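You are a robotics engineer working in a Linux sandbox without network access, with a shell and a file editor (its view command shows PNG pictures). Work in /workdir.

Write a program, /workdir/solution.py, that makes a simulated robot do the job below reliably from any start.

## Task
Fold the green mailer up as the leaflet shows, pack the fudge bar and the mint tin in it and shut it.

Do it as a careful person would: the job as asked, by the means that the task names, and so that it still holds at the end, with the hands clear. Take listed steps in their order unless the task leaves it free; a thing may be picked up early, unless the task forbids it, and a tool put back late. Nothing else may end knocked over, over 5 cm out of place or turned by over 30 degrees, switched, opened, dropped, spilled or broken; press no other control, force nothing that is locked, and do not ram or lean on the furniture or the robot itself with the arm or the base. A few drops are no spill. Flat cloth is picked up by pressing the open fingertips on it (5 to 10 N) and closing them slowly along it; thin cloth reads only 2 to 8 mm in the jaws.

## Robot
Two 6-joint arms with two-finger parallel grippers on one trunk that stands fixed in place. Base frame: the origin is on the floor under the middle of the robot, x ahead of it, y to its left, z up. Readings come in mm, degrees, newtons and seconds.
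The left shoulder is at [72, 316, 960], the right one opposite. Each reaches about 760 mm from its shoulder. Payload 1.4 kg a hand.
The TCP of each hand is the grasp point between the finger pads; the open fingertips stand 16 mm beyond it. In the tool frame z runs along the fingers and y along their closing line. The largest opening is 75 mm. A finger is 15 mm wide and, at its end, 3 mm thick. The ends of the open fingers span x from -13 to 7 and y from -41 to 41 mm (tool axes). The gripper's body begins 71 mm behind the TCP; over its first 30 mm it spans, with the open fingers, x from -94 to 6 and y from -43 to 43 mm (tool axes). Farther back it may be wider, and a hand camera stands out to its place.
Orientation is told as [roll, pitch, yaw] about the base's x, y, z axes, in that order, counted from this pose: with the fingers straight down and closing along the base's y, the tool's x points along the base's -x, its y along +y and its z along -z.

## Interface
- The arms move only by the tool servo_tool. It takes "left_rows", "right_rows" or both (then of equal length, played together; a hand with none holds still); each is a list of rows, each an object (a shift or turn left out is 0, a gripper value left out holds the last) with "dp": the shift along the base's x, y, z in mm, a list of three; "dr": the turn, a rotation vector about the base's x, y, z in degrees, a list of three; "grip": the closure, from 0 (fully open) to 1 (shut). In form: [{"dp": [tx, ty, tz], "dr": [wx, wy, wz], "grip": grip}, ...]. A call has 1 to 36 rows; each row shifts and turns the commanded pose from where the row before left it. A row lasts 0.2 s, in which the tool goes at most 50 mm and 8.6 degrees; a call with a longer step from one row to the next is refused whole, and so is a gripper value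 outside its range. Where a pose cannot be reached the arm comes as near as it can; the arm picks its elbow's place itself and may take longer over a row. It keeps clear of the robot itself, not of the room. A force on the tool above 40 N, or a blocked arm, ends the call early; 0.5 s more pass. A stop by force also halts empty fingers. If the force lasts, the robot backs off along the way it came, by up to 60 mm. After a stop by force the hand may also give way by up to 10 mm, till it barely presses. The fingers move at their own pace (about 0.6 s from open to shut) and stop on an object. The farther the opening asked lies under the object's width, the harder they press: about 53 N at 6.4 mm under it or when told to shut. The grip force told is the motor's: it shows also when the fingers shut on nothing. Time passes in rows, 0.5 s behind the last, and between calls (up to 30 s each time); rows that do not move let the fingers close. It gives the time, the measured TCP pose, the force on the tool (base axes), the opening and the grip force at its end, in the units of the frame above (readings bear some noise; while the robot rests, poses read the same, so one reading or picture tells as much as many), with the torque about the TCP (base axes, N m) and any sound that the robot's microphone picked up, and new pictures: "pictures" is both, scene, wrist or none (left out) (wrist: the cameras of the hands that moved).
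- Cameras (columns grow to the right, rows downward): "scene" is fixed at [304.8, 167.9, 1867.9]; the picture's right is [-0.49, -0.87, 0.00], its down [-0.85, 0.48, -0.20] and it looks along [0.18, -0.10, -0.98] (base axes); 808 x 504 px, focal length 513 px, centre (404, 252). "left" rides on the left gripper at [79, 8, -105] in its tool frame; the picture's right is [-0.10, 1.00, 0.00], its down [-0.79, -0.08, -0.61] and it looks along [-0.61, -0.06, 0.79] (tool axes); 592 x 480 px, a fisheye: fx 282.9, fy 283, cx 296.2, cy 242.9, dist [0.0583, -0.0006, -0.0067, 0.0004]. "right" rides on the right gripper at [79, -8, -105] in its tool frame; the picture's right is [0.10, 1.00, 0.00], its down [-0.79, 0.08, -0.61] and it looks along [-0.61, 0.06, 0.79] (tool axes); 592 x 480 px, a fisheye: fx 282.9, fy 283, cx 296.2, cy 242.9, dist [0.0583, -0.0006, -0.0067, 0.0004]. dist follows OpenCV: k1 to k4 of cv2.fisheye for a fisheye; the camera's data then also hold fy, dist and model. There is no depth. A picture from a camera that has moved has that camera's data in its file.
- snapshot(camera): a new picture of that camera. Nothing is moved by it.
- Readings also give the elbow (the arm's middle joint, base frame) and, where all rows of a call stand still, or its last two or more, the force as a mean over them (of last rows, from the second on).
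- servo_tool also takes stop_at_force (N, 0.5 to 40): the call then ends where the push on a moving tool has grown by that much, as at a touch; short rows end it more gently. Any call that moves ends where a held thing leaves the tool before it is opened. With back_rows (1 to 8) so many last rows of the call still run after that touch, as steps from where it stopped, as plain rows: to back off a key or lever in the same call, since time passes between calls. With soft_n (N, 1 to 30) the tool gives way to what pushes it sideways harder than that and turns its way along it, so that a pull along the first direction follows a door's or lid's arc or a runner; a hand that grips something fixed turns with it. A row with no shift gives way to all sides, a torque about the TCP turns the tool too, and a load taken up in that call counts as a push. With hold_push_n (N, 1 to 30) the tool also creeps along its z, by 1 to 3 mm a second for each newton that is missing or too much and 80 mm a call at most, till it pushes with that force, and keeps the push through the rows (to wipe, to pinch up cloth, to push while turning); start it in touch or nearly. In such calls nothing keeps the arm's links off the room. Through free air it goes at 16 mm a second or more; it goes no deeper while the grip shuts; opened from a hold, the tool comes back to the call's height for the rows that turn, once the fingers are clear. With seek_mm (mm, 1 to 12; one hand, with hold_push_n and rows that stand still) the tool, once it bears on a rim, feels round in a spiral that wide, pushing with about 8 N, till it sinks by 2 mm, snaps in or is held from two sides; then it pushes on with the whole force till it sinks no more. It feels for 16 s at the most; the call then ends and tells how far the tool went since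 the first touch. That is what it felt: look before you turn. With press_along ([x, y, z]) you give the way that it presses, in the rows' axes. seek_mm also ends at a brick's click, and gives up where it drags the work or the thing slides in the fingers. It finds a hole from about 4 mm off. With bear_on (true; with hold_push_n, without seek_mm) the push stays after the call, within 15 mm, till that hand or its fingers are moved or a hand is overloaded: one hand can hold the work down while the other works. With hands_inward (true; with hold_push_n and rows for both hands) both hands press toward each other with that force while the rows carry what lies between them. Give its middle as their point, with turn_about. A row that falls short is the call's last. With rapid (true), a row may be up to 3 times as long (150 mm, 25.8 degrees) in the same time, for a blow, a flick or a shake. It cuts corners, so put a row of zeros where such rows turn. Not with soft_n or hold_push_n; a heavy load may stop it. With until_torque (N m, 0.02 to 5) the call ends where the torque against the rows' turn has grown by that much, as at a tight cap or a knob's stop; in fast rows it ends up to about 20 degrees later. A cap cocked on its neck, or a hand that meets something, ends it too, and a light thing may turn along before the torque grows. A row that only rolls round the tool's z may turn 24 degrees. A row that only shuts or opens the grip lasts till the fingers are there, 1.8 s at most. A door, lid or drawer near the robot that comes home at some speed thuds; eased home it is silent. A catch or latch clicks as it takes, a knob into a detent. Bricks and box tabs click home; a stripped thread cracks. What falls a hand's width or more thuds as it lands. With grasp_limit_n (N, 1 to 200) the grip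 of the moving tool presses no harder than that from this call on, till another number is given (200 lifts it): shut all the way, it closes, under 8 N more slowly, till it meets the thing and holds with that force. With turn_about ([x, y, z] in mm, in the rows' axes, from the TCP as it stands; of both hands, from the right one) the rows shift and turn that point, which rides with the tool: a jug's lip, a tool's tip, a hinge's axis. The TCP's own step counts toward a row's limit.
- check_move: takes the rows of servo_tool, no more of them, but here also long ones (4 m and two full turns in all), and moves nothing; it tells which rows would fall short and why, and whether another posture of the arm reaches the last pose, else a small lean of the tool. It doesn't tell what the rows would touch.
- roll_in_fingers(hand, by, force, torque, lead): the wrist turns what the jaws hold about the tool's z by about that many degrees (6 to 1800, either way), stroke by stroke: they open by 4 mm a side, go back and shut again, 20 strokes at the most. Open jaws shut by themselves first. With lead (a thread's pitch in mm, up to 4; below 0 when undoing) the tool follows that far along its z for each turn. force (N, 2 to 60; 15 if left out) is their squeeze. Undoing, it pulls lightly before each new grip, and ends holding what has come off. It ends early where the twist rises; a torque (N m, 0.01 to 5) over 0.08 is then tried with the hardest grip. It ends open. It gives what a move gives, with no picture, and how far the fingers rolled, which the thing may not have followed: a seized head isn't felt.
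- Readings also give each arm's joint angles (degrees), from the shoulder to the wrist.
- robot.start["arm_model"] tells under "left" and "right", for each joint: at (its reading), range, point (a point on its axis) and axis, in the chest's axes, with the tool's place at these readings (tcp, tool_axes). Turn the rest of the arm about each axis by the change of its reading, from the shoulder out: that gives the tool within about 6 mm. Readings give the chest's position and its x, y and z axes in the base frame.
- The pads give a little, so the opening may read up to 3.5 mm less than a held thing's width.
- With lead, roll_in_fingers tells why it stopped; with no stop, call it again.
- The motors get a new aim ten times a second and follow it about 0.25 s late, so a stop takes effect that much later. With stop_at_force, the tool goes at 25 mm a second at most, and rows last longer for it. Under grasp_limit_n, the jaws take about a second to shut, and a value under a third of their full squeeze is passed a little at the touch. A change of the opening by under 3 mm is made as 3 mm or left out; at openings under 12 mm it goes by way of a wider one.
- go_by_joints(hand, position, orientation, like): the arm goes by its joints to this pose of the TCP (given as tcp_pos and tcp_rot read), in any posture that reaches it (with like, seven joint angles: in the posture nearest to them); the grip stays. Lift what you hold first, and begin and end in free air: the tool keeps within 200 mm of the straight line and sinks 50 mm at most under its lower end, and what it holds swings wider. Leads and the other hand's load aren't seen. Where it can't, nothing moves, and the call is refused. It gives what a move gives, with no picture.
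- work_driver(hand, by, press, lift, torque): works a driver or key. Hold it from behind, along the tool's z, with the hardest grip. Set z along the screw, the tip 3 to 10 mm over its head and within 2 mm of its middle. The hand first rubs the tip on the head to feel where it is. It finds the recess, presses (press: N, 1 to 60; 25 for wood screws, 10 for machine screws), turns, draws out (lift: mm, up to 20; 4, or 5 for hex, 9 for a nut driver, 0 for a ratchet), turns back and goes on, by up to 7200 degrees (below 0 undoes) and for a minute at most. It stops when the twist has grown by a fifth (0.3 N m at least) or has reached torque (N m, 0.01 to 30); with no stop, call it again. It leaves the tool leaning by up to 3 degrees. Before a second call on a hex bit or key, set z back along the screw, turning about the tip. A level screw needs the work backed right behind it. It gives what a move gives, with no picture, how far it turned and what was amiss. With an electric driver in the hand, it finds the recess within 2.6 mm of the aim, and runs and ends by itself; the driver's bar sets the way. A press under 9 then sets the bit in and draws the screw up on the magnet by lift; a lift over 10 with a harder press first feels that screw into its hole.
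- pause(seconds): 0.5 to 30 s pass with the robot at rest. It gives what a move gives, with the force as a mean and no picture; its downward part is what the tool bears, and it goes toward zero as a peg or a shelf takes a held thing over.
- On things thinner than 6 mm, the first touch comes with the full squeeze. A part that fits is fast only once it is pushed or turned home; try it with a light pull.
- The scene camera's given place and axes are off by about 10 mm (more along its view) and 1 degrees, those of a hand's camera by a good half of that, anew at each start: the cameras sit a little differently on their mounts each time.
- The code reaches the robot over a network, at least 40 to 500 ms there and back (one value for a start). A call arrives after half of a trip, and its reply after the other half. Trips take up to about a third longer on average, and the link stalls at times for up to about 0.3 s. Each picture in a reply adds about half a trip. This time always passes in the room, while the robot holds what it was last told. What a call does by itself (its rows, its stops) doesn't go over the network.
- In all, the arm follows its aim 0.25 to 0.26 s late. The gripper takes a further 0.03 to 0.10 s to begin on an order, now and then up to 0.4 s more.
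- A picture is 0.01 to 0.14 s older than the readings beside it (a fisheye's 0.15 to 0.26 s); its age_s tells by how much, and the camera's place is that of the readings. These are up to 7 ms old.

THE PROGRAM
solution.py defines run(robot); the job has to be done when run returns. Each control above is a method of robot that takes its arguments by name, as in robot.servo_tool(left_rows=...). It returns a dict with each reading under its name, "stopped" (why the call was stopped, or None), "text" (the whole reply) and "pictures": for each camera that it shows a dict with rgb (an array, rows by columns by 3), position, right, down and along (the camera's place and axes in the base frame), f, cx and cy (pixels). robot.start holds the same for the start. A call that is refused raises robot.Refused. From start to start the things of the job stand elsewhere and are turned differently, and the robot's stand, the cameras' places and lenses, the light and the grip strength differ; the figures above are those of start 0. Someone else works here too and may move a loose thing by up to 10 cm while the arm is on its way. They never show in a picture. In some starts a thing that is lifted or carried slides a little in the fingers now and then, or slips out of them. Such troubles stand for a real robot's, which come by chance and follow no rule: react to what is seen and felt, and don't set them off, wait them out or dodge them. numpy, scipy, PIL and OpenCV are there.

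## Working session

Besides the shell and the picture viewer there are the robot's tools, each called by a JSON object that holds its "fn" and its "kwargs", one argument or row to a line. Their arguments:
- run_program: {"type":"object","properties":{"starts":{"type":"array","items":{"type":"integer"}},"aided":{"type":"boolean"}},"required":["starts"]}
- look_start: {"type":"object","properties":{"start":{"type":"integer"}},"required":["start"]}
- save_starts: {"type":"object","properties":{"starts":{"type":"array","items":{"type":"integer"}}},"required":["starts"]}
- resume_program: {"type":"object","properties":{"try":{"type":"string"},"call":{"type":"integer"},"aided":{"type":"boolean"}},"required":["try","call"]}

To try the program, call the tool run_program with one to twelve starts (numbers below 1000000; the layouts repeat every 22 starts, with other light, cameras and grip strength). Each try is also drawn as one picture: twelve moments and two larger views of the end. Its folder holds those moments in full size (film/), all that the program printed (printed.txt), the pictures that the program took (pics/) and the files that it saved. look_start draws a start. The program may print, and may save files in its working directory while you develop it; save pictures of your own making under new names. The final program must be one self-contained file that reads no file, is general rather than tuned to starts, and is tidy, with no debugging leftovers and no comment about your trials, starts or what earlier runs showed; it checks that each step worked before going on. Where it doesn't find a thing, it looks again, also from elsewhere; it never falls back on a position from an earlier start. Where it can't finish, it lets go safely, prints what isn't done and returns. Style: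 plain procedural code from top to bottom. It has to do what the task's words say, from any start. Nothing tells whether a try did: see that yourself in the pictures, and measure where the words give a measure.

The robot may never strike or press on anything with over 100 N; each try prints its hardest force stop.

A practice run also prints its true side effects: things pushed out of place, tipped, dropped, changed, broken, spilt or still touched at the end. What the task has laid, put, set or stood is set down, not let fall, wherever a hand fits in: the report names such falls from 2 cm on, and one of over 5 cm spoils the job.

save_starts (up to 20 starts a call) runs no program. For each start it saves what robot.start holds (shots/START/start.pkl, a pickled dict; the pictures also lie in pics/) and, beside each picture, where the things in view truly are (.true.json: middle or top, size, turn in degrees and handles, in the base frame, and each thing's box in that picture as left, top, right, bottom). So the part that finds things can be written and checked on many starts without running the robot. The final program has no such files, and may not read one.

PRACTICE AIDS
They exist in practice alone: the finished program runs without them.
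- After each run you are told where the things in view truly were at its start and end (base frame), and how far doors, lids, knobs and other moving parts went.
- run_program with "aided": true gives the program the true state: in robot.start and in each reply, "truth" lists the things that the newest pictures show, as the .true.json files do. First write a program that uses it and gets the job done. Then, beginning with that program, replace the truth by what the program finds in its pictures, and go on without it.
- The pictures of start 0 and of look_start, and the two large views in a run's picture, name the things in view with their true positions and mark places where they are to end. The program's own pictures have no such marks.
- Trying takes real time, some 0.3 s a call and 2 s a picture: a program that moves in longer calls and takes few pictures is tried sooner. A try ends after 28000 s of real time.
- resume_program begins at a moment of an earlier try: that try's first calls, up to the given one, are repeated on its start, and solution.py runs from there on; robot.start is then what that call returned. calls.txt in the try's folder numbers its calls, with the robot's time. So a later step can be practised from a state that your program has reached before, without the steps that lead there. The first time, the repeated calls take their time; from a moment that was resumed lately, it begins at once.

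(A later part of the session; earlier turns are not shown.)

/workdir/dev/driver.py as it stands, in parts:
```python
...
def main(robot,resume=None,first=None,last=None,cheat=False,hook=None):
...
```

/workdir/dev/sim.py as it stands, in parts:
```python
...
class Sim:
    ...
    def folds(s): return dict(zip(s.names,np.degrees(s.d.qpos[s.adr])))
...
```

```bash
cd /workdir && cat dev/parts/78_lid.py dev/parts/90_run.py && cat dev/driver.py
```

```text
# ---------------------------------------------------------------- the wings, the tuck and the lid

CREASE_MOMENT = 290.0


def from_side(hand, tilt, turn=0.0):
    """Tool axes with the jaws closing along v, the wrist tilted to the hand's own side and turned toward the front."""
    return rotation(yawed(box.place[2])[:, 0] * turn) @ box_axes(hand, 0, tilt, -90)


def front_finger(hand, point, axes, opening, force=(0, 0, 0)):
    """The stop at which the fingertip on the front's side is at the point."""
    return stop(point - SIDE[hand] * axes[:, 1] * opening / 2, axes, opening, force)


def on_panel(name, point, folds):
    """Where a point of the flat blank is with these folds, and the way that its panel's inside faces."""
    turn, origin = panel_frames(box.place, {**box.folds, **folds})[name]
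    return turn @ vec(*point) + origin, turn[:, 2]


def on_tuck(hand, folds=(), opening=None, down=0.0, away=0.0):
    """The stop at which a hand has the tuck between its fingers, with the lid and the tuck at these angles or as they are."""
    lid, tuck = folds or (box.folds["lid"], box.folds["tuck"])
    axes = from_side(hand, 46, lid + tuck)
    point = on_panel("tuck", (SIDE[hand] * 10, TUCK_V + 27, 1.5), {"lid": lid, "tuck": tuck})[0]
    return stop(point - away * axes[:, 2], axes, opening, down * yawed(box.place[2]) @ vec(0, sin(lid), -cos(lid)))


def grip_tuck(hand):
    travel(hand, *roomy(hand, [[on_tuck(hand, opening=50, away=away)] for away in (72, 60, 50)]))
    move(hand, [on_tuck(hand)], hold=0.2)
    grip_card(hand, 25)


def release_tuck(hand):
    move(hand, [on_tuck(hand)])
    set_opening(hand, 40)
    move(hand, roomy(hand, [[on_tuck(hand, opening=40, away=away)] for away in (72, 60, 50)]), 100)


def fold_wing(hand):
    """Sweep a wing round with one finger and pinch it flat to the lid, so that it stays at over a right angle."""
    name, s = hand + " wing", SIDE[hand]

    def sweeping(angle, force, radius=44, gap=3):
        point, inward = on_panel(name, (s * (WING_U + radius), LID_V + 60, -gap), {name: angle})
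        return front_finger(hand, point, from_side(hand, 62, box.folds["lid"] + max(0, 8 - angle / 5)), 62, force * inward)

    def astride_lid(u, opening):
        return stop(on_panel("lid", (s * u, LID_V + 60, 3), {})[0], from_side(hand, 62, box.folds["lid"]), opening)

    grip_tuck(OTHER[hand])
    move(OTHER[hand], [on_tuck(OTHER[hand], down=7)], 60)
    travel(hand, sweeping(0, 0, 85, 25))
    move(hand, [sweeping(0, 0, 44, 22)], 100)
    swing(hand, [sweeping(a, 4, gap=6 - a / 30) for a in (15, 38, 60, 82, 104, 124, 142)])
    work(hand, [astride_lid(44, 30)], 50)
    set_opening(hand, 0, 4, grasp_limit_n=14)
    move(hand, [astride_lid(48, 44)], 40, hold=0.4)
    move(hand, [sweeping(a, 0, 35) for a in (130, 110, 90, 60)] + [sweeping(40, 0, 85)], 80)
    box.folds[name] = 100
    rest(hand)
    release_tuck(OTHER[hand])


def clawing(hand, lid, tuck, opening, lid_moment=0.0, tuck_moment=0.0, gap=2):
    """The stop at which the front fingertip bears on the tuck, with the other one behind the lid."""
    folds, crease_axis = {"lid": lid, "tuck": tuck}, yawed(box.place[2])[:, 0]
    point = on_panel("tuck", (SIDE[hand] * 5, TUCK_V + 40, -gap), folds)[0]
    levers = [np.cross(crease_axis, point - on_panel("lid", (0, v, 1.5), folds)[0]) for v in (LID_V, TUCK_V)]
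    force = np.linalg.solve(levers + [crease_axis], vec(lid_moment, tuck_moment, 0))
    return front_finger(hand, point, from_side(hand, 66, max(-15, lid - 35)), opening, force)


def raise_lid(hand):
    """Push a half shut lid open again, from under its tuck."""
    def under(lid, u, gap, force=0.0):
        point, inward = on_panel("tuck", (SIDE[hand] * u, TUCK_V + 36, CARD + gap), {"lid": lid})
        return stop(point, from_side(hand, 62, 12), 0, -force * inward)

    start = box.folds["lid"]
    travel(hand, under(start, 118, 28))
    move(hand, [under(start, 56, 28)] + [under(lid, 56, 16, 3) for lid in np.linspace(start, -22, 6)], hold=1)
    move(hand, [under(5, 56, 24), under(5, 118, 24)])
    box.folds["lid"] = 0


def is_tuck_folded():
    return box.folds["tuck"] > 53 and box.folds["lid"] < 8


def fold_tuck(hand):
    """With the mailer held down by a side wall, bend the tuck forward; where the wrist goes no farther, lean the lid back."""
    holder = OTHER[hand]
    hold_down(holder, hold_stops(on_box(SIDE[holder] * 75, -38, 61), box_axes(holder, 64, 10), 12))
    if box.folds["lid"] + box.folds["tuck"] > 74:
        raise_lid(hand)
    else:
        grip_tuck(hand)
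        way = (0, 25), (0, 50), (0, 72), (-12, 85), (-25, 99), (-38, 112)
        move(hand, [on_tuck(hand, folds, down=5) for folds in way if folds[1] > box.folds["tuck"]], 60, hold=4)
        move(hand, [on_tuck(hand, folds, down=2) for folds in ((-26, 94), (-15, 77), (-6, 64))], 60)
        box.folds.update(lid=-8, tuck=63)
        release_tuck(hand)
    let_up(holder, 45)


def shut_lid(hand):
    """Lead the pinched tuck in behind the front wall, and press the lid home."""
    def leading(lid, opening=None):
        position, axes, _, _ = clawing(hand, lid, 110, 43)
        return stop(position, axes, opening, (0, 0, -CREASE_MOMENT / (88 * sin(max(lid, 20) + 11))))

    def pressing(lid, turn, down):
        axes = from_side(hand, 60, turn)
        return stop(on_panel("lid", (0, TUCK_V - 34, -2), {"lid": lid})[0] + SIDE[hand] * 31 * axes[:, 1], axes, 62, (0, 0, -down))

    if not is_tuck_folded():
        return fold_tuck(hand)
    lean, start = box.folds["lid"], box.folds["tuck"]
    travel(hand, clawing(hand, lean, start, 62, gap=35))
    move(hand, [clawing(hand, lean, start, 62, gap=7)], 50)
    swing(hand, [clawing(hand, lean + lid, tuck, 62, lid_moment, moment, 7) for lid, tuck, lid_moment, moment in (
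        (10, start + 1, 80, 40), (19, start + 6, 130, 80), (23, 80, 150, 130), (24, 94, 150, 180), (24, 108, 160, 230))], 60)
    move(hand, [leading(lean + 26, 46)], 50)
    set_opening(hand, 0, 1.2, grasp_limit_n=13)
    if width_now(hand) < 25:
        raise Failed("the tuck has slipped from under the finger")
    for lid in (32, 45, 56, 65):
        move(hand, [leading(lid)], 50)
    set_opening(hand, 62, 0.4)
    move(hand, [pressing(73, 15, 4)], 60)
    move(hand, [pressing(80, 0, 5), pressing(90, 0, 12)], 30, hold=1)
    move(hand, [pressing(90, 0, 0)])
    let_up(hand, 80)
    box.folds.update(lid=90, tuck=90)


# ---------------------------------------------------------------- the job

def survey():
    """Calibrate the hands on the flat blank, and find the table and the items."""
    for count in (8, 9, 12):
        try:
            map_table(calibrate(count))
            return locate(items=ITEMS)
        except Failed as trouble:
            print(f"While looking round: {trouble}.")
            withdraw()
    raise Failed("the things weren't found")


def step(what, is_done, action, *arguments, folds=(), items=(), tries=3):
    """A step of the job: its action is tried till the pictures after it show it done."""
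    return SimpleNamespace(what=what, is_done=is_done, action=action, arguments=arguments, folds=folds, items=items, tries=tries)


def folded(angle, *names):
    return lambda: all(box.folds[name] > angle for name in names)


def job():
    ears = {hand: (hand + " back ear", hand + " front ear") for hand in HANDS}
    walls = ("front", "back", "lid") + ears["left"] + ears["right"]
    steps = [step(f"putting the {name} aside", lambda name=name: is_aside(name), put_aside, name, items=[name])
             for name in ITEMS]
    steps += [
        step("laying the blank out", lambda: is_at(sideways_place(), 22, 6), slide_blank, items=ITEMS, tries=12),
        *steps,
        step("starting the front wall", folded(12, "front"), start_front_wall, folds=("front", "back", "floor")),
        step("folding the back wall up", folded(60, "back"), fold_back_wall, folds=walls),
        step("folding the front wall up", folded(66, "front"), fold_front_wall, folds=walls),
        step("turning the mailer", lambda: is_at(facing_place(), 45, 14), turn_box, folds=walls)]
    steps += [step(f"folding the {hand} ears in", folded(70, *ears[hand]), fold_ears, hand, folds=walls) for hand in HANDS]
    steps += [step(f"rolling the {hand} wall in", lambda hand=hand: is_latched(hand), fold_side_wall, hand,
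                   folds=("front", "back", "lid", hand + " outer")) for hand in HANDS[::-1]]
    steps += [step(f"packing the {name}", lambda name=name: in_mailer(rig.items[name]), pack, name,
                   folds=["lid"], items=ITEMS, tries=5) for name in ITEMS]
    steps += [step(f"folding the {hand} wing", folded(91, hand + " wing"), fold_wing, hand,
                   folds=("lid", "tuck", hand + " wing")) for hand in HANDS[::-1]]
    return steps + [
        step("folding the tuck", is_tuck_folded, fold_tuck, "right", folds=("lid", "tuck")),
        step("shutting the lid", folded(84, "lid"), shut_lid, "right", folds=("lid", "tuck"), tries=8)]


def carry_out(step):
    for _ in range(step.tries):
        if step.is_done():
            return
        try:
            step.action(*step.arguments)
        except Failed as trouble:
            print(f"While {step.what}: {trouble}.")
            withdraw()
        locate(step.folds, step.items)
    if not step.is_done():
        raise Failed(f"{step.what} didn't work")


def run(robot):
    get_ready(robot)
    steps = job()
    try:
        survey()
        while steps:
            carry_out(steps[0])
            steps.pop(0)
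        print("The mailer is folded, packed and shut.")
    except Failed as trouble:
        withdraw()
        print(f"Stopped: {trouble}. Not done:", ", ".join(step.what for step in steps))
"""dev harness: builds the program from parts, logs every call with the truth, saves state for resume"""
import sys,os,glob,types,pickle,time,traceback; import numpy as np, cv2
np.set_printoptions(precision=1,suppress=True,linewidth=200)
def source(): return ''.join(open(f).read() for f in sorted(glob.glob('/workdir/dev/parts/*.py')))
def build():
    M=types.ModuleType('main'); src=source(); exec(compile(src,'main','exec'),M.__dict__); M._src=src; return M
def short(n): return {'floor':'floor','front':'F','back':'B','lid':'L','tuck':'T'}.get(n) or ''.join(w[0] for w in n.split())
NAME={'front wall':'front','back wall':'back','lid':'lid','tuck':'tuck','tuck flap':'tuck','lid tuck':'tuck'}
for h in('left','right'): NAME.update({f'{h} front ear':f'{h} front ear',f'{h} back ear':f'{h} back ear',f'{h} lid wing':f'{h} wing',f'{h} outer wall':f'{h} outer',f'{h} wall top':f'{h} top',f'{h} inner wall':f'{h} inner'})
fm=lambda v,f='%.0f':','.join(f%x for x in v)
D=types.SimpleNamespace(n=0,folds={},place=None,gauge=None,items={},fresh=set(),tilt=0,z=0,shown={})
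def P(*a): print(*a,file=open('log.txt','a'))
def note(r):
    D.fresh=set()
    for t in r.get('truth') or []:
        n=t['name']
        if n=='green mailer': D.place=np.array([*t['centre'][:2],t['yaw']],float); D.tilt=t['tilt']; D.z=t['centre'][2]-741; D.fresh.add('floor')
        elif 'now' in t and n.startswith('green mailer'):
            k=NAME.get(n[13:],n[13:]); D.folds[k]=t['now']; D.fresh.add(k)
        elif n in('fudge bar','mint tin'): D.items[n]=np.array([*t['centre'][:2],t['yaw'],t['centre'][2]-749,t['tilt']],float)
class Wrap:
    def __init__(s,robot): s.r=robot; s.start=robot.start; s.Refused=robot.Refused
    def __getattr__(s,k):
        f=getattr(s.r,k)
        def call(**kw):
            r=f(**kw); D.n+=1; note(r); D.last=r; return r
        return call
def to_cal(p):
    a,b=D.gauge; d=b[2]-a[2]; c,s=np.cos(np.radians(d)),np.sin(np.radians(d)); return np.r_[b[:2]+np.array([[c,-s],[s,c]])@(p[:2]-a[:2]),p[2]+d]
def attach(M,robot,resume=None):
    note(robot.start); W=Wrap(robot); open('program.py','w').write(M._src)
    if resume:
        rig,box,d=pickle.load(open(resume,'rb')); M.rig.__dict__.update(rig); M.box.__dict__.update(box); D.__dict__.update(d); note(robot.start); M.rig.robot=W; M.rig.reply=robot.start
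    play=M.send
    def logged(tracks,**k):
        fr=sys._getframe(1)
        while fr.f_code.co_name in('play','move','travel','set_opening','rest','work','hold_down','let_up','move_both','swing','bear_down'): fr=fr.f_back
        try: r=play(tracks,**k)
        finally:
            Y=M.yawed(M.box.place[2]); R=M.rig.reply
            ch=[f'{short(n)}={a:.0f}' for n,a in D.folds.items() if abs(a-D.shown.get(n,0))>1.5]; D.shown.update({n:a for n,a in D.folds.items() if abs(a-D.shown.get(n,0))>1.5})
            pl=fm(D.place)+('/z%.0f,t%.0f'%(D.z,D.tilt) if D.tilt or D.z else '') if D.place is not None else ''
            if pl!=D.shown.get('pl'): ch.insert(0,'box'+pl); D.shown['pl']=pl
            for n,p in D.items.items():
                if fm(p)!=D.shown.get(n): ch.append(n[:4]+fm(p)); D.shown[n]=fm(p)
            P('%d %s:%d'%(D.n,fr.f_code.co_name,fr.f_lineno),*['%s @%s e%s F%s w%.1f/%.0f'%(h[0],fm((M.pose_now(h)[0]-M.on_box(0,0,0))@Y),fm((M.pose_now(h)[0]-M.aimed_pose(h)[0])@Y),fm(np.array(R[h+'_wrist_force'])@Y),M.width_now(h),R[h+'_finger_force']) for h in tracks],*ch,(R['stopped'] or '')[:80],*[l[:110] for l in R['text'].split('\n') if l.strip() and not l.startswith(('t:','left_','right_','chest','left joints','right joints','truth','stopped'))][:3])
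        return r
    M.send=logged; return W
def save(M,tag):
    rig={k:v for k,v in M.rig.__dict__.items() if k not in('robot','reply')}; d={k:v for k,v in D.__dict__.items() if k!='last'}
    pickle.dump((rig,dict(M.box.__dict__),d),open(f'{tag}.pkl','wb')); P(f'== {tag} call {D.n} t={M.rig.reply["t"]:.0f}')
def use_truth(M):
    def locate(*a,**k):
        M.box.place=to_cal(D.place); M.box.folds.update({n:a for n,a in D.folds.items() if n in M.PANELS})
        M.rig.items={n:to_cal(p) for n,p in D.items.items()}
    M.locate=locate; locate()
def snap(M,tag,*cams):
    for c in cams:
        r=M.rig.robot.snapshot(camera=c); cv2.imwrite(f'{tag}_{c}.png',r['pictures'][c]['rgb'][...,::-1])
def begin(robot,G,resume=None,truth=True):
    M=build(); W=attach(M,robot,resume and f'/workdir/runs/{resume}.pkl')
    if not resume:
        M.get_ready(W); views=M.calibrate(8); M.map_table(views); pickle.dump(views,open('views.pkl','wb'))
        if D.place is not None: D.gauge=(D.place.copy(),M.box.place.copy())
        P('gauge',D.gauge,len(views),M.rig.table)
        for h,a in M.rig.arms.items(): P(h,a.offsets,a.shift,a.tip_shift,a.camera[0]-a.mount[0])
    if truth: use_truth(M)
    if not resume: save(M,'cal')
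    G.update({k:v for k,v in M.__dict__.items() if k[0]!='_' and k!='run'}); return M
def offline(state,G):
    M=build(); rig,box,d=pickle.load(open(f'/workdir/runs/{state}.pkl','rb')); M.rig.__dict__.update(rig); M.box.__dict__.update(box); D.__dict__.update(d)
    G.update({k:v for k,v in M.__dict__.items() if k[0]!='_' and k!='run'}); return M

# ---- full-flow harness
def truth_now(M):
    if D.gauge is None or D.place is None: return None
    return dict(place=to_cal(D.place),folds=dict(D.folds),items={n:to_cal(p) for n,p in D.items.items()},raw={n:p.copy() for n,p in D.items.items()})
def main(robot,resume=None,first=None,last=None,cheat=False,hook=None):
    M=build(); W=attach(M,robot,resume and f'/workdir/runs/{resume}.pkl'); os.makedirs('looks',exist_ok=True)
    def say(*a,**k): P('PRINT',*a); print(*a,**k)
    M.print=say
    take,shots,shares=M.take_views,[],[]
    def take_views(*names):
        out=[]
        for name in names:
            pic=M.rig.robot.snapshot(camera=name)['pictures'][name]; v=M.make_view(name,pic); out.append(v)
            shots.append(dict(name=name,pic={k:x for k,x in pic.items() if k!='rgb'},png=cv2.imencode('.png',pic['rgb'])[1],reply={k:x for k,x in M.rig.reply.items() if k not in('pictures','text','truth')}))
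        return out
    M.take_views=take_views
    def state(): return pickle.dumps(({k:v for k,v in M.rig.__dict__.items() if k not in('robot','reply')},dict(M.box.__dict__)))
    def watched(fname,report):
        f=getattr(M,fname)
        def g(*a,**k):
            shots.clear(); shares.clear(); before=state(); t=time.process_time(); err=None
            try: return f(*a,**k)
            except M.Failed as e: err=e; raise
            finally:
                if shots:
                    T=truth_now(M); pickle.dump(dict(fn=fname,args=a,kw=k,before=before,shots=list(shots),truth=T),open('looks/%04d.pkl'%D.n,'wb'))
                    P('%d %s n=%d cpu%.0f'%(D.n,fname.upper(),len(shots),time.process_time()-t),report(T,*a,**k),err or '')
                    if cheat and T and fname!='calibrate':
                        M.box.place=T['place']; M.box.folds.update({n:x for n,x in T['folds'].items() if n in M.PANELS}); M.rig.items.update(T['items'])
        setattr(M,fname,g)
    def rep_box(T,a=(),items=()):
        s=fm(M.box.place)+(' err '+fm(np.r_[(M.box.place-T['place'])[:2],M.wrap(M.box.place[2]-T['place'][2])],'%.1f') if T else '')
        return s+' '+' '.join('%s=%.0f'%(short(n),M.box.folds[n])+('/%.0f'%T['folds'].get(n,-99) if T else '') for n in a)+' '+rep_items(T,items)+' share '+fm(shares,'%.2f')
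    def rep_items(T,a):
        return ' '.join(n[:4]+' '+fm(p)+(' err '+fm(np.r_[(p-T['items'][n])[:2],M.wrap(2*(p[2]-T['items'][n][2]))/2],'%.1f') if T and n in T['items'] else '') for n,p in M.rig.items.items() if n in a)
    watched('locate',rep_box)
    cal=M.calibrate
    def calibrate(n):
        views=cal(n)
        if D.place is not None: D.gauge=(D.place.copy(),M.box.place.copy())
        P('gauge',D.gauge,len(views))
        for h,a in M.rig.arms.items(): P(h,a.offsets,a.shift,a.tip_shift,a.camera[0]-a.mount[0])
        return views
    M.calibrate=calibrate; watched('calibrate',lambda T,n:'')
    item=M.fit_item
    def fit_item(name,views):
        r=item(name,views)
        if len(views)==1:
            T=truth_now(M); pickle.dump(dict(fn='fit_item',args=(name,),before=state(),shots=shots[-1:],truth=T),open('looks/%04d.pkl'%D.n,'wb'))
            P(D.n,'PREGRASP',name,None if r is None else fm(r),'was',fm(M.rig.items[name]),'true',T and name in T['items'] and fm(T['items'][name]))
        return r
    M.fit_item=fit_item
    fit=M.fit_mailer
    def fit_mailer(*a):
        r=fit(*a); shares.append(r[2]); return r
    M.fit_mailer=fit_mailer
    job,carry=M.job,M.carry_out; count=[first or 0]
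    M.job=lambda:job()[first or 0:last]
    def carry_out(step):
        if count[0]==0 and not resume: P(M.rig.table); save(M,'s00')
        P('--',count[0],step.what); n=D.n; carry(step); count[0]+=1
        if D.n!=n: save(M,'s%02d'%count[0])
    M.carry_out=carry_out
    if resume:
        M.get_ready=lambda r:None; M.survey=lambda:None
        M.box.__dict__.setdefault('latched',set())
        M.rig.__dict__.setdefault('clicks',0)
    if hook: hook(M)
    try: M.run(W)
    except Exception: P(traceback.format_exc()); raise
    finally: P('END call %d t=%.0f'%(D.n,M.rig.reply['t']),' '.join('%s=%.0f'%(short(n),a) for n,a in D.folds.items()))
    return M
```

```bash
cd /workdir && cat > solution.py <<'EOF'
import sys; sys.path.insert(0,'/workdir/dev')
import driver
def hook(M):
    M.box.place=M.vec(365,10,-92); M.box.folds.update(lid=-4,tuck=59)
def run(robot): driver.main(robot,'068_start38/s18',18,hook=hook)
EOF
grep -n "^47[0-9] " runs/075_start38/log.txt | head; cat dev/brief.py; cat dev/stub.py
```

```text
41:470 shut_lid:1671 r @9,32,178 e4,1,-7 F-0,3,0 w62.3/0 L=17 
42:471 shut_lid:1671 r @7,24,169 e4,2,-7 F0,2,2 w62.3/0 L=25 
43:472 shut_lid:1671 r @5,21,160 e3,5,-4 F3,-3,2 w62.3/0 L=32 
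44:473 shut_lid:1671 r @6,15,145 e4,2,-5 F-1,-1,5 w62.6/1 box348,8,-100 L=41 T=67 fudg366,42,170,3,0 mint357,-29,170,3,0 
45:474 shut_lid:1673 r @10,-3,127 e5,-8,-11 F0,-2,-1 w48.1/0 box355,3,-98 L=54 fudg371,38,172,3,0 mint364,-34,172,3,0 
46:475 shut_lid:1674 r @13,-3,124 e8,-9,-14 F-2,1,1 w20.7/1 box365,1,-97 L=60 T=65 fudg379,37,173,3,0 mint373,-36,173,3,0 
48:476 let_go:487 r @11,-5,129 e-2,-2,4 F0,0,0 w0.5/0 box370,0,-96 T=62 fudg383,36,174,3,0 mint378,-36,174,3,0 
49:477 let_go:492 r @12,-3,127 e-1,1,3 F-1,-0,1 w40.5/0 L=58 
50:478 draw_back:500 r @77,5,204 e2,-1,-2 F-1,-0,-0 w40.5/0 box360,-8,-100 L=23 fudg376,27,170,3,0 mint367,-45,171,3,0 
"""one line per step attempt of the given runs"""
import sys,re,glob
for d in sys.argv[1:]:
    out=[]; cur=None
    for l in open(d+'/log.txt'):
        if l.startswith('-- '): cur=l.split()[1]
        elif ' LOCATE ' in l:
            m=re.search(r'n=(\d+).*?err (\S+)(.*) share (\S+)(.*)',l) or re.search(r'n=(\d+) cpu\d+ (\S+)(.*) share (\S+)(.*)',l)
            folds=' '.join(f for f in re.findall(r'\b\w+=-?\d+(?:/-?\d+)?',m[3]) if cur in('6','7') and f[0] in'FB' or cur in('9','10') and f[0]==('l' if cur=='9' else 'r') or cur=='10' and f[0] in'FB' or cur in('11','12') and f[0] in'lr' or cur in('15','16') and f[1]=='w' or cur in('17','18') or cur=='5' and f[0]=='F')
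            try: e=max(abs(float(x)) for x in m[2].split(',')[:2])
            except ValueError: e=0
            out.append('[%s%s%s%s%s%s]'%(cur,' '+folds if folds else '',' n'+m[1] if m[1]!='3' else '',' e%.0f'%e if 4<e<100 else '',' s'+m[4] if float(m[4].split(',')[0])<.75 else '',m[5].rstrip()))
        elif l.startswith(('PRINT','END','Traceback')) or 'Error' in l: out.append('\n   '+l.strip()[:150 if l.startswith('END') else 110]+'\n  ')
    print(d,' '.join(out))
import sys; sys.path.insert(0,'/workdir/dev')
import driver
def run(robot): driver.main(robot)
```

{"fn": "resume_program", "kwargs": {
  "try": "075_start38",
  "call": 472,
  "aided": true
}}

```text
start 38: the program ran to its end; ended at 1044 s after 22 calls; force stops 0; side effects: none; picture: runs/076_start38/film.png
truly, at the start (base frame, mm): green mailer middle [505.0, -84.0, 741.0], turned 6.0 degrees; fudge bar middle [380.0, 235.0, 749.0], turned -153.0 degrees; green mailer inside top [505.0, -80.0, 743.0], turned 6.0 degrees; mint tin middle [563.0, -403.0, 749.0], turned -148.0 degrees; green mailer left lid wing middle [382.0, 79.0, 741.0], turned to 0.0 degrees (shut 90.0, open 0.0); green mailer left back ear middle [382.0, -10.0, 741.0], turned to 0.0 degrees (shut 90.0, open 0.0); green mailer left inner wall middle [312.0, -105.0, 741.0], turned to -0.0 degrees (shut 90.0, open 0.0); green mailer left wall top middle [346.0, -101.0, 741.0], turned to -0.0 degrees (shut 90.0, open 0.0); green mailer left outer wall middle [381.0, -97.0, 741.0], turned to -0.0 degrees (shut 90.0, open 0.0); green mailer lid middle [487.0, 90.0, 741.0], turned to -0.0 degrees (shut 90.0, open 0.0); green mailer back wall middle [496.0, 4.0, 741.0], turned to -0.0 degrees (shut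 90.0, open 0.0); green mailer tuck flap middle [478.0, 172.0, 741.0], turned to -0.0 degrees (shut 90.0, open 0.0); green mailer left front ear middle [400.0, -182.0, 741.0], turned to -0.0 degrees (shut 90.0, open 0.0); chocolate mousse middle [350.0, -750.0, 769.0], turned -90.0 degrees; green mailer right lid wing middle [591.0, 101.0, 741.0], turned to 0.0 degrees (shut 90.0, open 0.0); green mailer front wall middle [515.0, -171.0, 741.0], turned to 0.0 degrees (shut 90.0, open 0.0)
truly, at the end (base frame, mm): green mailer middle [379.0, 15.0, 741.0], turned -92.0 degrees; green mailer left wall top middle [382.0, 105.0, 805.0], turned to 87.9 degrees (shut 90.0, open 0.0); green mailer left outer wall middle [382.0, 109.0, 773.0], turned to 89.6 degrees (shut 90.0, open 0.0); green mailer right wall top middle [376.0, -75.0, 805.0], turned to 85.4 degrees (shut 90.0, open 0.0); green mailer left inner wall middle [381.0, 101.0, 774.0], turned to 91.4 degrees (shut 90.0, open 0.0); green mailer left lid wing middle [382.0, 92.0, 779.0], turned to 101.2 degrees (shut 90.0, open 0.0); green mailer right outer wall middle [376.0, -78.0, 773.0], turned to 89.6 degrees (shut 90.0, open 0.0); green mailer right inner wall middle [376.0, -71.0, 774.0], turned to 93.9 degrees (shut 90.0, open 0.0); green mailer right lid wing middle [377.0, -66.0, 779.0], turned to 92.6 degrees (shut 90.0, open 0.0); green mailer lid middle [379.0, 15.0, 802.0], turned to 91.2 degrees (shut 90.0, open 0.0); green mailer front wall middle [322.0, 17.0, 773.0], turned to 89.2 degrees (shut 90.0, open 0.0); green mailer tuck flap middle [325.0, 17.0, 772.0], turned to 88.4 degrees (shut 90.0, open 0.0); green mailer back wall middle [434.0, 13.0, 773.0], turned to 91.2 degrees (shut 90.0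, open 0.0)
truly, parts that move: green mailer left lid wing turns from 90 (shut) to 0 (open) degrees: 0 at the start, 0 to 102.4 on the way, 101.2 at the end; green mailer left back ear turns from 90 (shut) to 0 (open) degrees: 0 at the start, 0 to 89.5 on the way, 89.5 at the end; green mailer left inner wall turns from 90 (shut) to 0 (open) degrees: -0 at the start, -0 to 91.4 on the way, 91.4 at the end; green mailer left wall top turns from 90 (shut) to 0 (open) degrees: -0 at the start, -0 to 88 on the way, 87.9 at the end; green mailer left outer wall turns from 90 (shut) to 0 (open) degrees: -0 at the start, -0 to 90 on the way, 89.6 at the end; green mailer lid turns from 90 (shut) to 0 (open) degrees: -0 at the start, -29.5 to 91.2 on the way, 91.2 at the end; green mailer back wall turns from 90 (shut) to 0 (open) degrees: -0 at the start, -0 to 91.2 on the way, 91.2 at the end; green mailer tuck flap turns from 90 (shut) to 0 (open) degrees: -0 at the start, -0 to 115.2 on the way, 88.4 at the end
The mailer is folded, packed and shut.
```

```bash
cd /workdir && cat runs/076_start38/log.txt | cut -c1-170; cat > solution.py <<'EOF'
import sys; sys.path.insert(0,'/workdir/dev')
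import driver
def run(robot): driver.main(robot,'068_start38/s17',17)
EOF
```

```text
-- 18 shutting the lid
425 shut_lid:1669 r @7,83,219 e2,0,1 F0,2,1 w62.1/0 box365,14,-93 L=-4 T=62 rw=93 fudg379,50,177,3,0 mint380,-21,177,3,0 
426 shut_lid:1670 r @7,69,194 e2,2,-2 F-2,5,-1 w62.1/0 L=-2 
427 shut_lid:1671 r @5,43,186 e0,1,-4 F-1,4,1 w62.1/0 L=10 
428 shut_lid:1671 r @7,21,174 e2,1,-6 F0,3,-2 w62.1/0 L=21 
429 shut_lid:1671 r @7,9,160 e3,0,-8 F0,-1,2 w62.1/0 L=30 T=67 
430 shut_lid:1671 r @8,9,152 e5,1,-5 F1,-5,4 w62.1/0 T=78 
431 shut_lid:1671 r @7,11,138 e6,-0,-10 F1,-6,3 w62.1/1 box376,15,-92 L=38 T=87 fudg389,51,178,3,0 mint391,-20,178,3,0 
432 shut_lid:1673 r @8,0,126 e3,-4,-11 F-0,1,5 w47.4/3 box379,14,-92 L=47 T=94 fudg392,51,178,3,0 mint393,-20,178,3,0 
433 shut_lid:1674 r @7,4,129 e2,-0,-8 F1,1,6 w35.6/15 box379,15,-92 L=44 B=91 T=115 
434 shut_lid:1678 r @5,-5,125 e0,2,-2 F0,1,4 w31.5/12 L=50 
435 shut_lid:1678 r @4,-16,112 e-1,4,1 F1,1,2 w29.7/12 L=61 
436 shut_lid:1678 r @4,-23,100 e-1,5,4 F-1,0,4 w27.6/10 L=70 
437 shut_lid:1678 r @4,-27,89 e-1,4,6 F-0,-0,2 w26.5/14 L=76 
438 shut_lid:1679 r @7,-31,79 e2,0,-3 F0,1,1 w62.6/0 T=101 
439 shut_lid:1680 r @4,-37,80 e4,8,-2 F1,-1,-1 w62.6/1 L=80 T=98 fudg391,51,178,3,0 
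440 shut_lid:1681 r @-3,-43,70 e-3,8,2 F1,-1,8 w62.6/0 L=91 T=88 
441 shut_lid:1682 r @-4,-46,74 e-4,4,6 F-1,1,-3 w62.6/0 
442 shut_lid:1683 r @2,-51,145 e2,-1,-3 F0,0,-2 w62.6/0 
443 looks:906 r @341,-63,190 e-1,1,-0 F-2,-1,-0 w17.5/0 
446 LOCATE n=3 cpu2 376,12,-91 err 0.1,-0.6,0.0 L=95/91 T=85/88  share 0.98 
== s19 call 446 t=1042
PRINT The mailer is folded, packed and shut.
END call 446 t=1042 lw=101 lbe=90 li=91 lt=88 lo=90 L=91 B=91 T=88 lfe=90 rw=93 F=89 rfe=90 rbe=90 ro=90 rt=85 ri=94
```

{"fn": "resume_program", "kwargs": {
  "try": "068_start38",
  "call": 410,
  "aided": true
}}

```text
start 38: the program ran to its end; ended at 993 s after 79 calls; force stops 0; side effects: none; picture: runs/077_start38/film.png
truly, at the start (base frame, mm): green mailer middle [505.0, -84.0, 741.0], turned 6.0 degrees; fudge bar middle [380.0, 235.0, 749.0], turned -153.0 degrees; green mailer inside top [505.0, -80.0, 743.0], turned 6.0 degrees; mint tin middle [563.0, -403.0, 749.0], turned -148.0 degrees; green mailer left lid wing middle [382.0, 79.0, 741.0], turned to 0.0 degrees (shut 90.0, open 0.0); green mailer left back ear middle [382.0, -10.0, 741.0], turned to 0.0 degrees (shut 90.0, open 0.0); green mailer left inner wall middle [312.0, -105.0, 741.0], turned to -0.0 degrees (shut 90.0, open 0.0); green mailer left wall top middle [346.0, -101.0, 741.0], turned to -0.0 degrees (shut 90.0, open 0.0); green mailer left outer wall middle [381.0, -97.0, 741.0], turned to -0.0 degrees (shut 90.0, open 0.0); green mailer lid middle [487.0, 90.0, 741.0], turned to -0.0 degrees (shut 90.0, open 0.0); green mailer back wall middle [496.0, 4.0, 741.0], turned to -0.0 degrees (shut 90.0, open 0.0); green mailer tuck flap middle [478.0, 172.0, 741.0],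 turned to -0.0 degrees (shut 90.0, open 0.0); green mailer left front ear middle [400.0, -182.0, 741.0], turned to -0.0 degrees (shut 90.0, open 0.0); chocolate mousse middle [350.0, -750.0, 769.0], turned -90.0 degrees; green mailer right lid wing middle [591.0, 101.0, 741.0], turned to 0.0 degrees (shut 90.0, open 0.0); green mailer front wall middle [515.0, -171.0, 741.0], turned to 0.0 degrees (shut 90.0, open 0.0)
truly, at the end (base frame, mm): green mailer middle [287.0, 7.0, 741.0], turned -76.0 degrees; fudge bar middle [287.0, 53.0, 752.0], turned -166.0 degrees; green mailer inside top [291.0, 8.0, 743.0], turned -76.0 degrees; mint tin middle [312.0, -30.0, 752.0], turned -162.0 degrees; green mailer left lid wing middle [291.0, 88.0, 855.0], turned to 100.9 degrees (shut 90.0, open 0.0); green mailer right lid wing middle [334.0, -74.0, 855.0], turned to 67.7 degrees (shut 90.0, open 0.0); green mailer left wall top middle [264.0, 95.0, 805.0], turned to 87.6 degrees (shut 90.0, open 0.0); green mailer right wall top middle [309.0, -80.0, 804.0], turned to 93.6 degrees (shut 90.0, open 0.0); green mailer left back ear middle [295.0, 102.0, 772.0], turned to 89.5 degrees (shut 90.0, open 0.0); green mailer right front ear middle [279.0, -88.0, 772.0], turned to 89.5 degrees (shut 90.0, open 0.0); green mailer left outer wall middle [264.0, 98.0, 773.0], turned to 89.6 degrees (shut 90.0, open 0.0); green mailer right outer wall middle [310.0, -83.0, 773.0], turned to 89.6 degrees (shut 90.0, open 0.0); green mailer left inner wall middle [265.0, 91.0, 774.0], turned to 91.8 degrees (shut 90.0, open 0.0); green mailer right inner wall middle [308.0, -76.0, 773.0], turned to 85.8 degrees (shut 90.0, open 0.0); green mailer tuck flap middle [297.0, 10.0, 923.0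], turned to 56.7 degrees (shut 90.0, open 0.0); green mailer lid middle [332.0, 19.0, 859.0], turned to 10.8 degrees (shut 90.0, open 0.0)
truly, parts that move: green mailer left lid wing turns from 90 (shut) to 0 (open) degrees: 0 at the start, 0 to 101.5 on the way, 100.9 at the end; green mailer left back ear turns from 90 (shut) to 0 (open) degrees: 0 at the start, 0 to 89.7 on the way, 89.5 at the end; green mailer left inner wall turns from 90 (shut) to 0 (open) degrees: -0 at the start, -0 to 91.8 on the way, 91.8 at the end; green mailer left wall top turns from 90 (shut) to 0 (open) degrees: -0 at the start, -0 to 88 on the way, 87.6 at the end; green mailer left outer wall turns from 90 (shut) to 0 (open) degrees: -0 at the start, -0 to 90 on the way, 89.6 at the end; green mailer lid turns from 90 (shut) to 0 (open) degrees: -0 at the start, -27 to 33.1 on the way, 10.8 at the end; green mailer back wall turns from 90 (shut) to 0 (open) degrees: -0 at the start, -0 to 91.2 on the way, 89.7 at the end; green mailer tuck flap turns from 90 (shut) to 0 (open) degrees: -0 at the start, -0 to 115.3 on the way, 56.7 at the end
While shutting the lid: the left hand finds no way to its place.
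While shutting the lid: the left hand finds no way to its place.
While shutting the lid: the left hand finds no way to its place.
While shutting the lid: the left hand finds no way to its place.
While shutting the lid: the left hand finds no way to its place.
While shutting the lid: the left hand finds no way to its place.
Stopped: shutting the lid didn't work. Not done: shutting the lid
```

```bash
cd /workdir && cat runs/077_start38/log.txt | cut -c1-190 | head -70
```

```text
-- 17 folding the tuck
411 fold_tuck:1643 l @-75,-33,92 e-0,5,3 F-0,2,-0 w0.0/3 
412 fold_tuck:1643 l @-76,-35,62 e-1,3,-2 F-0,-2,11 w0.0/2 
413 grip_tuck:1578 r @64,48,251 e3,-0,0 F-1,4,1 w49.7/0 
414 grip_tuck:1579 r @11,56,204 e1,-0,4 F2,-5,-0 w49.7/0 
415 grip_card:1008 r @11,54,201 e1,-2,0 F1,-0,-0 w2.3/25 box399,1,-92/z1,t0 L=1 T=8 
416 fold_tuck:1649 r @10,95,170 e0,-3,11 F3,-3,5 w2.3/26 box399,1,-92 L=-27 B=85 T=108 
417 fold_tuck:1649 r @10,95,170 e0,-3,11 F3,-3,5 w2.3/25 
418 fold_tuck:1650 r @9,50,197 e-1,5,8 F-1,1,-0 w2.3/26 L=-7 B=90 T=67 
419 release_tuck:1584 r @10,54,197 e0,5,9 F1,-1,0 w2.3/25 box398,1,-92/z1,t0 
420 release_tuck:1585 r @11,51,191 e1,1,3 F0,0,-1 w40.5/0 box398,1,-92 T=62 
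421 release_tuck:1586 r @61,9,218 e-1,0,1 F-1,2,-0 w40.5/0 
422 fold_tuck:1653 l @-75,-38,108 e-0,0,-1 F-0,1,-2 w0.0/3 
423 looks:906 l @-329,-118,188 e0,-1,-2 F0,1,-1 w0.0/3 
424 looks:906 r @328,-103,189 e-3,-1,-1 F-2,-2,-3 w0.0/21 
427 LOCATE n=3 cpu2 399,-1,-91 err 3.9,0.2,0.3 L=-7/-9 T=58/62  share 0.90 
== s18 call 427 t=902
-- 18 shutting the lid
428 shut_lid:1669 r @8,90,221 e3,-0,1 F1,-3,-1 w62.1/0 
429 shut_lid:1670 r @6,75,196 e1,2,-1 F1,5,-0 w62.1/0 
430 shut_lid:1671 r @4,49,191 e-1,1,-1 F-0,4,1 w62.1/0 L=-4 T=75 
431 shut_lid:1671 r @8,31,175 e2,5,-7 F-0,7,0 w62.3/0 box396,1,-93 T=62 fudg401,37,177,3,0 mint399,-34,177,3,0 
432 shut_lid:1671 r @9,20,159 e5,9,-11 F-0,2,0 w62.3/0 box387,1,-94 fudg394,37,175,3,0 mint388,-34,175,3,0 
433 shut_lid:1671 r @9,17,150 e7,10,-13 F0,-2,-0 w62.3/0 box384,1,-95 fudg391,37,175,3,0 mint385,-34,175,3,0 
434 shut_lid:1671 r @9,18,144 e10,10,-12 F1,3,2 w62.1/0 box384,2,-95 L=-7 fudg391,38,175,3,0 mint385,-33,175,3,0 
435 shut_lid:1673 r @8,26,139 e3,19,-1 F0,-3,5 w52.9/21 box379,5,-95/z1,t0 L=-15 T=76 fudg387,40,175,3,0 mint381,-31,175,3,0 
436 shut_lid:1674 r @8,27,139 e3,19,-1 F1,-0,6 w52.9/12 box379,5,-95 
437 shut_lid:1678 r @5,15,139 e0,23,12 F0,4,7 w52.9/12 box378,4,-95/z1,t0 L=-5 T=78 fudg386,40,175,3,0 mint380,-31,175,3,0 
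438 shut_lid:1678 r @1,0,136 e-4,20,25 F3,-1,10 w52.9/11 box377,4,-94/z1,t0 L=8 fudg384,40,176,3,0 mint380,-31,176,3,0 
439 shut_lid:1678 r @-4,-11,127 e-9,16,32 F1,1,9 w52.7/10 box381,9,-92 L=21 fudg386,45,178,3,0 mint384,-27,178,3,0 
440 shut_lid:1678 r @-7,-19,118 e-12,12,35 F1,1,6 w52.7/9 box384,11,-91 L=32 fudg389,48,180,3,0 mint388,-25,180,3,0 
441 shut_lid:1679 r @-2,-20,104 e-7,11,22 F0,0,4 w62.8/1 box385,12,-91 T=70 fudg390,48,180,3,0 mint389,-25,180,3,0 
442 shut_lid:1680 r @-5,-19,105 e-5,26,23 F4,-2,6 w62.8/1 box379,20,-94 L=26 T=68 fudg386,57,176,3,0 mint381,-16,176,3,0 
443 shut_lid:1681 r @-5,-12,88 e-5,38,20 F1,1,10 w61.6/4 box375,31,-94 L=15 T=76 fudg385,69,176,3,0 mint381,-6,177,3,0 
444 shut_lid:1682 r @-6,-21,90 e-6,29,21 F1,-1,3 w61.4/1 box362,36,-96 L=11 T=72 fudg374,73,174,3,0 mint365,-2,174,3,0 
445 shut_lid:1683 r @4,-50,143 e4,1,-5 F-1,3,-2 w61.2/0 box331,24,-97 L=7 T=57 rw=98 fudg344,62,173,3,0 mint332,-15,174,3,0 
446 looks:906 r @330,-103,189 e-1,0,-1 F-2,-4,-2 w19.1/0 box344,12,-87 L=10 rw=74 fudg351,51,-177,3,0 mint352,-27,-177,3,0 
449 LOCATE n=3 cpu2 341,9,-86 err -0.3,-0.3,0.1 L=7/10 T=85/56  share 0.22,0.92 
450 shut_lid:1669 r @6,34,202 e1,3,2 F-1,-1,1 w61.4/0 
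451 shut_lid:1670 r @5,37,178 e-0,4,6 F1,0,2 w61.4/0 L=18 T=59 
452 shut_lid:1671 r @4,20,164 e-1,7,3 F0,3,1 w61.4/0 T=85 
453 shut_lid:1671 r @3,6,154 e-2,11,8 F-1,3,3 w61.6/1 T=97 mint351,-27,-177,3,0 
454 shut_lid:1671 r @5,-2,152 e-1,14,6 F-1,3,3 w61.6/0 box338,9,-89 T=101 rt=87 fudg346,49,-179,3,0 mint344,-30,-179,3,0 
455 shut_lid:1671 r @6,-1,147 e-0,18,12 F1,1,6 w61.9/1 T=104 
456 shut_lid:1671 r @6,5,135 e-0,21,13 F2,-2,7 w61.9/2 box339,11,-88 T=109 fudg347,51,-179,3,0 mint346,-28,-178,3,0 
457 shut_lid:1673 r @4,6,136 e-1,15,10 F-0,1,4 w57.0/13 box338,11,-89 L=16 T=115 fudg346,52,-179,3,0 mint344,-28,-179,3,0 
458 shut_lid:1674 r @4,6,136 e-1,15,10 F2,-0,8 w57.0/12 mint344,-27,-178,3,0 
459 shut_lid:1678 r @4,7,136 e-1,14,9 F5,-5,8 w57.0/12 
460 shut_lid:1678 r @2,-1,129 e-3,19,18 F1,5,6 w55.7/14 box337,13,-88/z1,t0 L=23 rt=95 ri=85 fudg345,54,-179,3,0 mint344,-26,-178,3,0 
461 shut_lid:1678 r @-1,-3,127 e-6,25,31 F3,0,9 w53.1/11 box334,17,-88/z1,t1 rw=76 fudg342,58,-179,4,1 mint341,-22,-178,4,1 
462 shut_lid:1678 r @-6,-7,132 e-11,24,50 F7,1,14 w55.7/12 box333,20,-88/z4,t4 rw=79 fudg341,64,-178,7,4 mint341,-18,-178,7,4 
463 shut_lid:1679 r @-2,-4,123 e-7,28,40 F1,2,9 w62.1/3 box326,20,-90/z1,t0 T=68 fudg338,63,-180,3,0 mint337,-19,-179,3,0 
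464 shut_lid:1680 r @-4,-23,100 e-4,22,18 F3,-0,4 w61.6/1 box309,33,-95 L=21 rw=80 fudg325,74,175,3,0 mint317,-8,176,3,0 
465 shut_lid:1681 r @-2,-24,79 e-2,27,11 F3,1,10 w62.1/2 box301,43,-94 L=12 T=79 rw=82 fudg316,85,176,3,0 mint311,2,178,3,0 
466 shut_lid:1682 r @-5,-29,81 e-5,22,13 F-0,1,2 w61.9/2 box294,47,-94 L=8 T=76 fudg309,89,176,3,0 mint304,5,177,3,0 
467 shut_lid:1683 r @2,-49,142 e2,1,-6 F-0,0,-3 w61.6/0 box270,34,-92 L=7 T=60 rw=80 fudg283,78,178,3,0 mint280,-8,180,3,0 
468 looks:906 r @334,-72,189 e-1,1,-1 F-2,-4,-2 w20.0/0 box287,7,-76 L=11 T=57 rw=68 fudg287,53,-166,3,0 mint312,-30,-162,3,0 
471 LOCATE n=3 cpu3 283,4,-75 err -1.2,0.7,0.2 L=9/11 T=85/57  share 0.32,0.91 
PRINT While shutting the lid: the left hand finds no way to its place.
474 LOCATE n=3 cpu1 283,4,-75 err -1.0,0.7,0.4 L=9/11 T=80/57  share 0.93 
PRINT While shutting the lid: the left hand finds no way to its place.
477 LOCATE n=3 cpu1 283,4,-75 err -1.1,0.7,0.3 L=9/11 T=75/57  share 0.93 
PRINT While shutting the lid: the left hand finds no way to its place.
480 LOCATE n=3 cpu1 283,4,-75 err -1.0,0.6,0.3 L=9/11 T=70/57  share 0.93 
PRINT While shutting the lid: the left hand finds no way to its place.
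483 LOCATE n=3 cpu1 283,4,-75 err -1.0,0.8,0.3 L=9/11 T=65/57  share 0.93 
PRINT While shutting the lid: the left hand finds no way to its place.
486 LOCATE n=3 cpu1 283,4,-75 err -1.1,0.7,0.4 L=9/11 T=60/57  share 0.94 
PRINT While shutting the lid: the left hand finds no way to its place.
489 LOCATE n=3 cpu1 283,4,-75 err -1.1,0.8,0.3 L=9/11 T=55/57  share 0.93 
```

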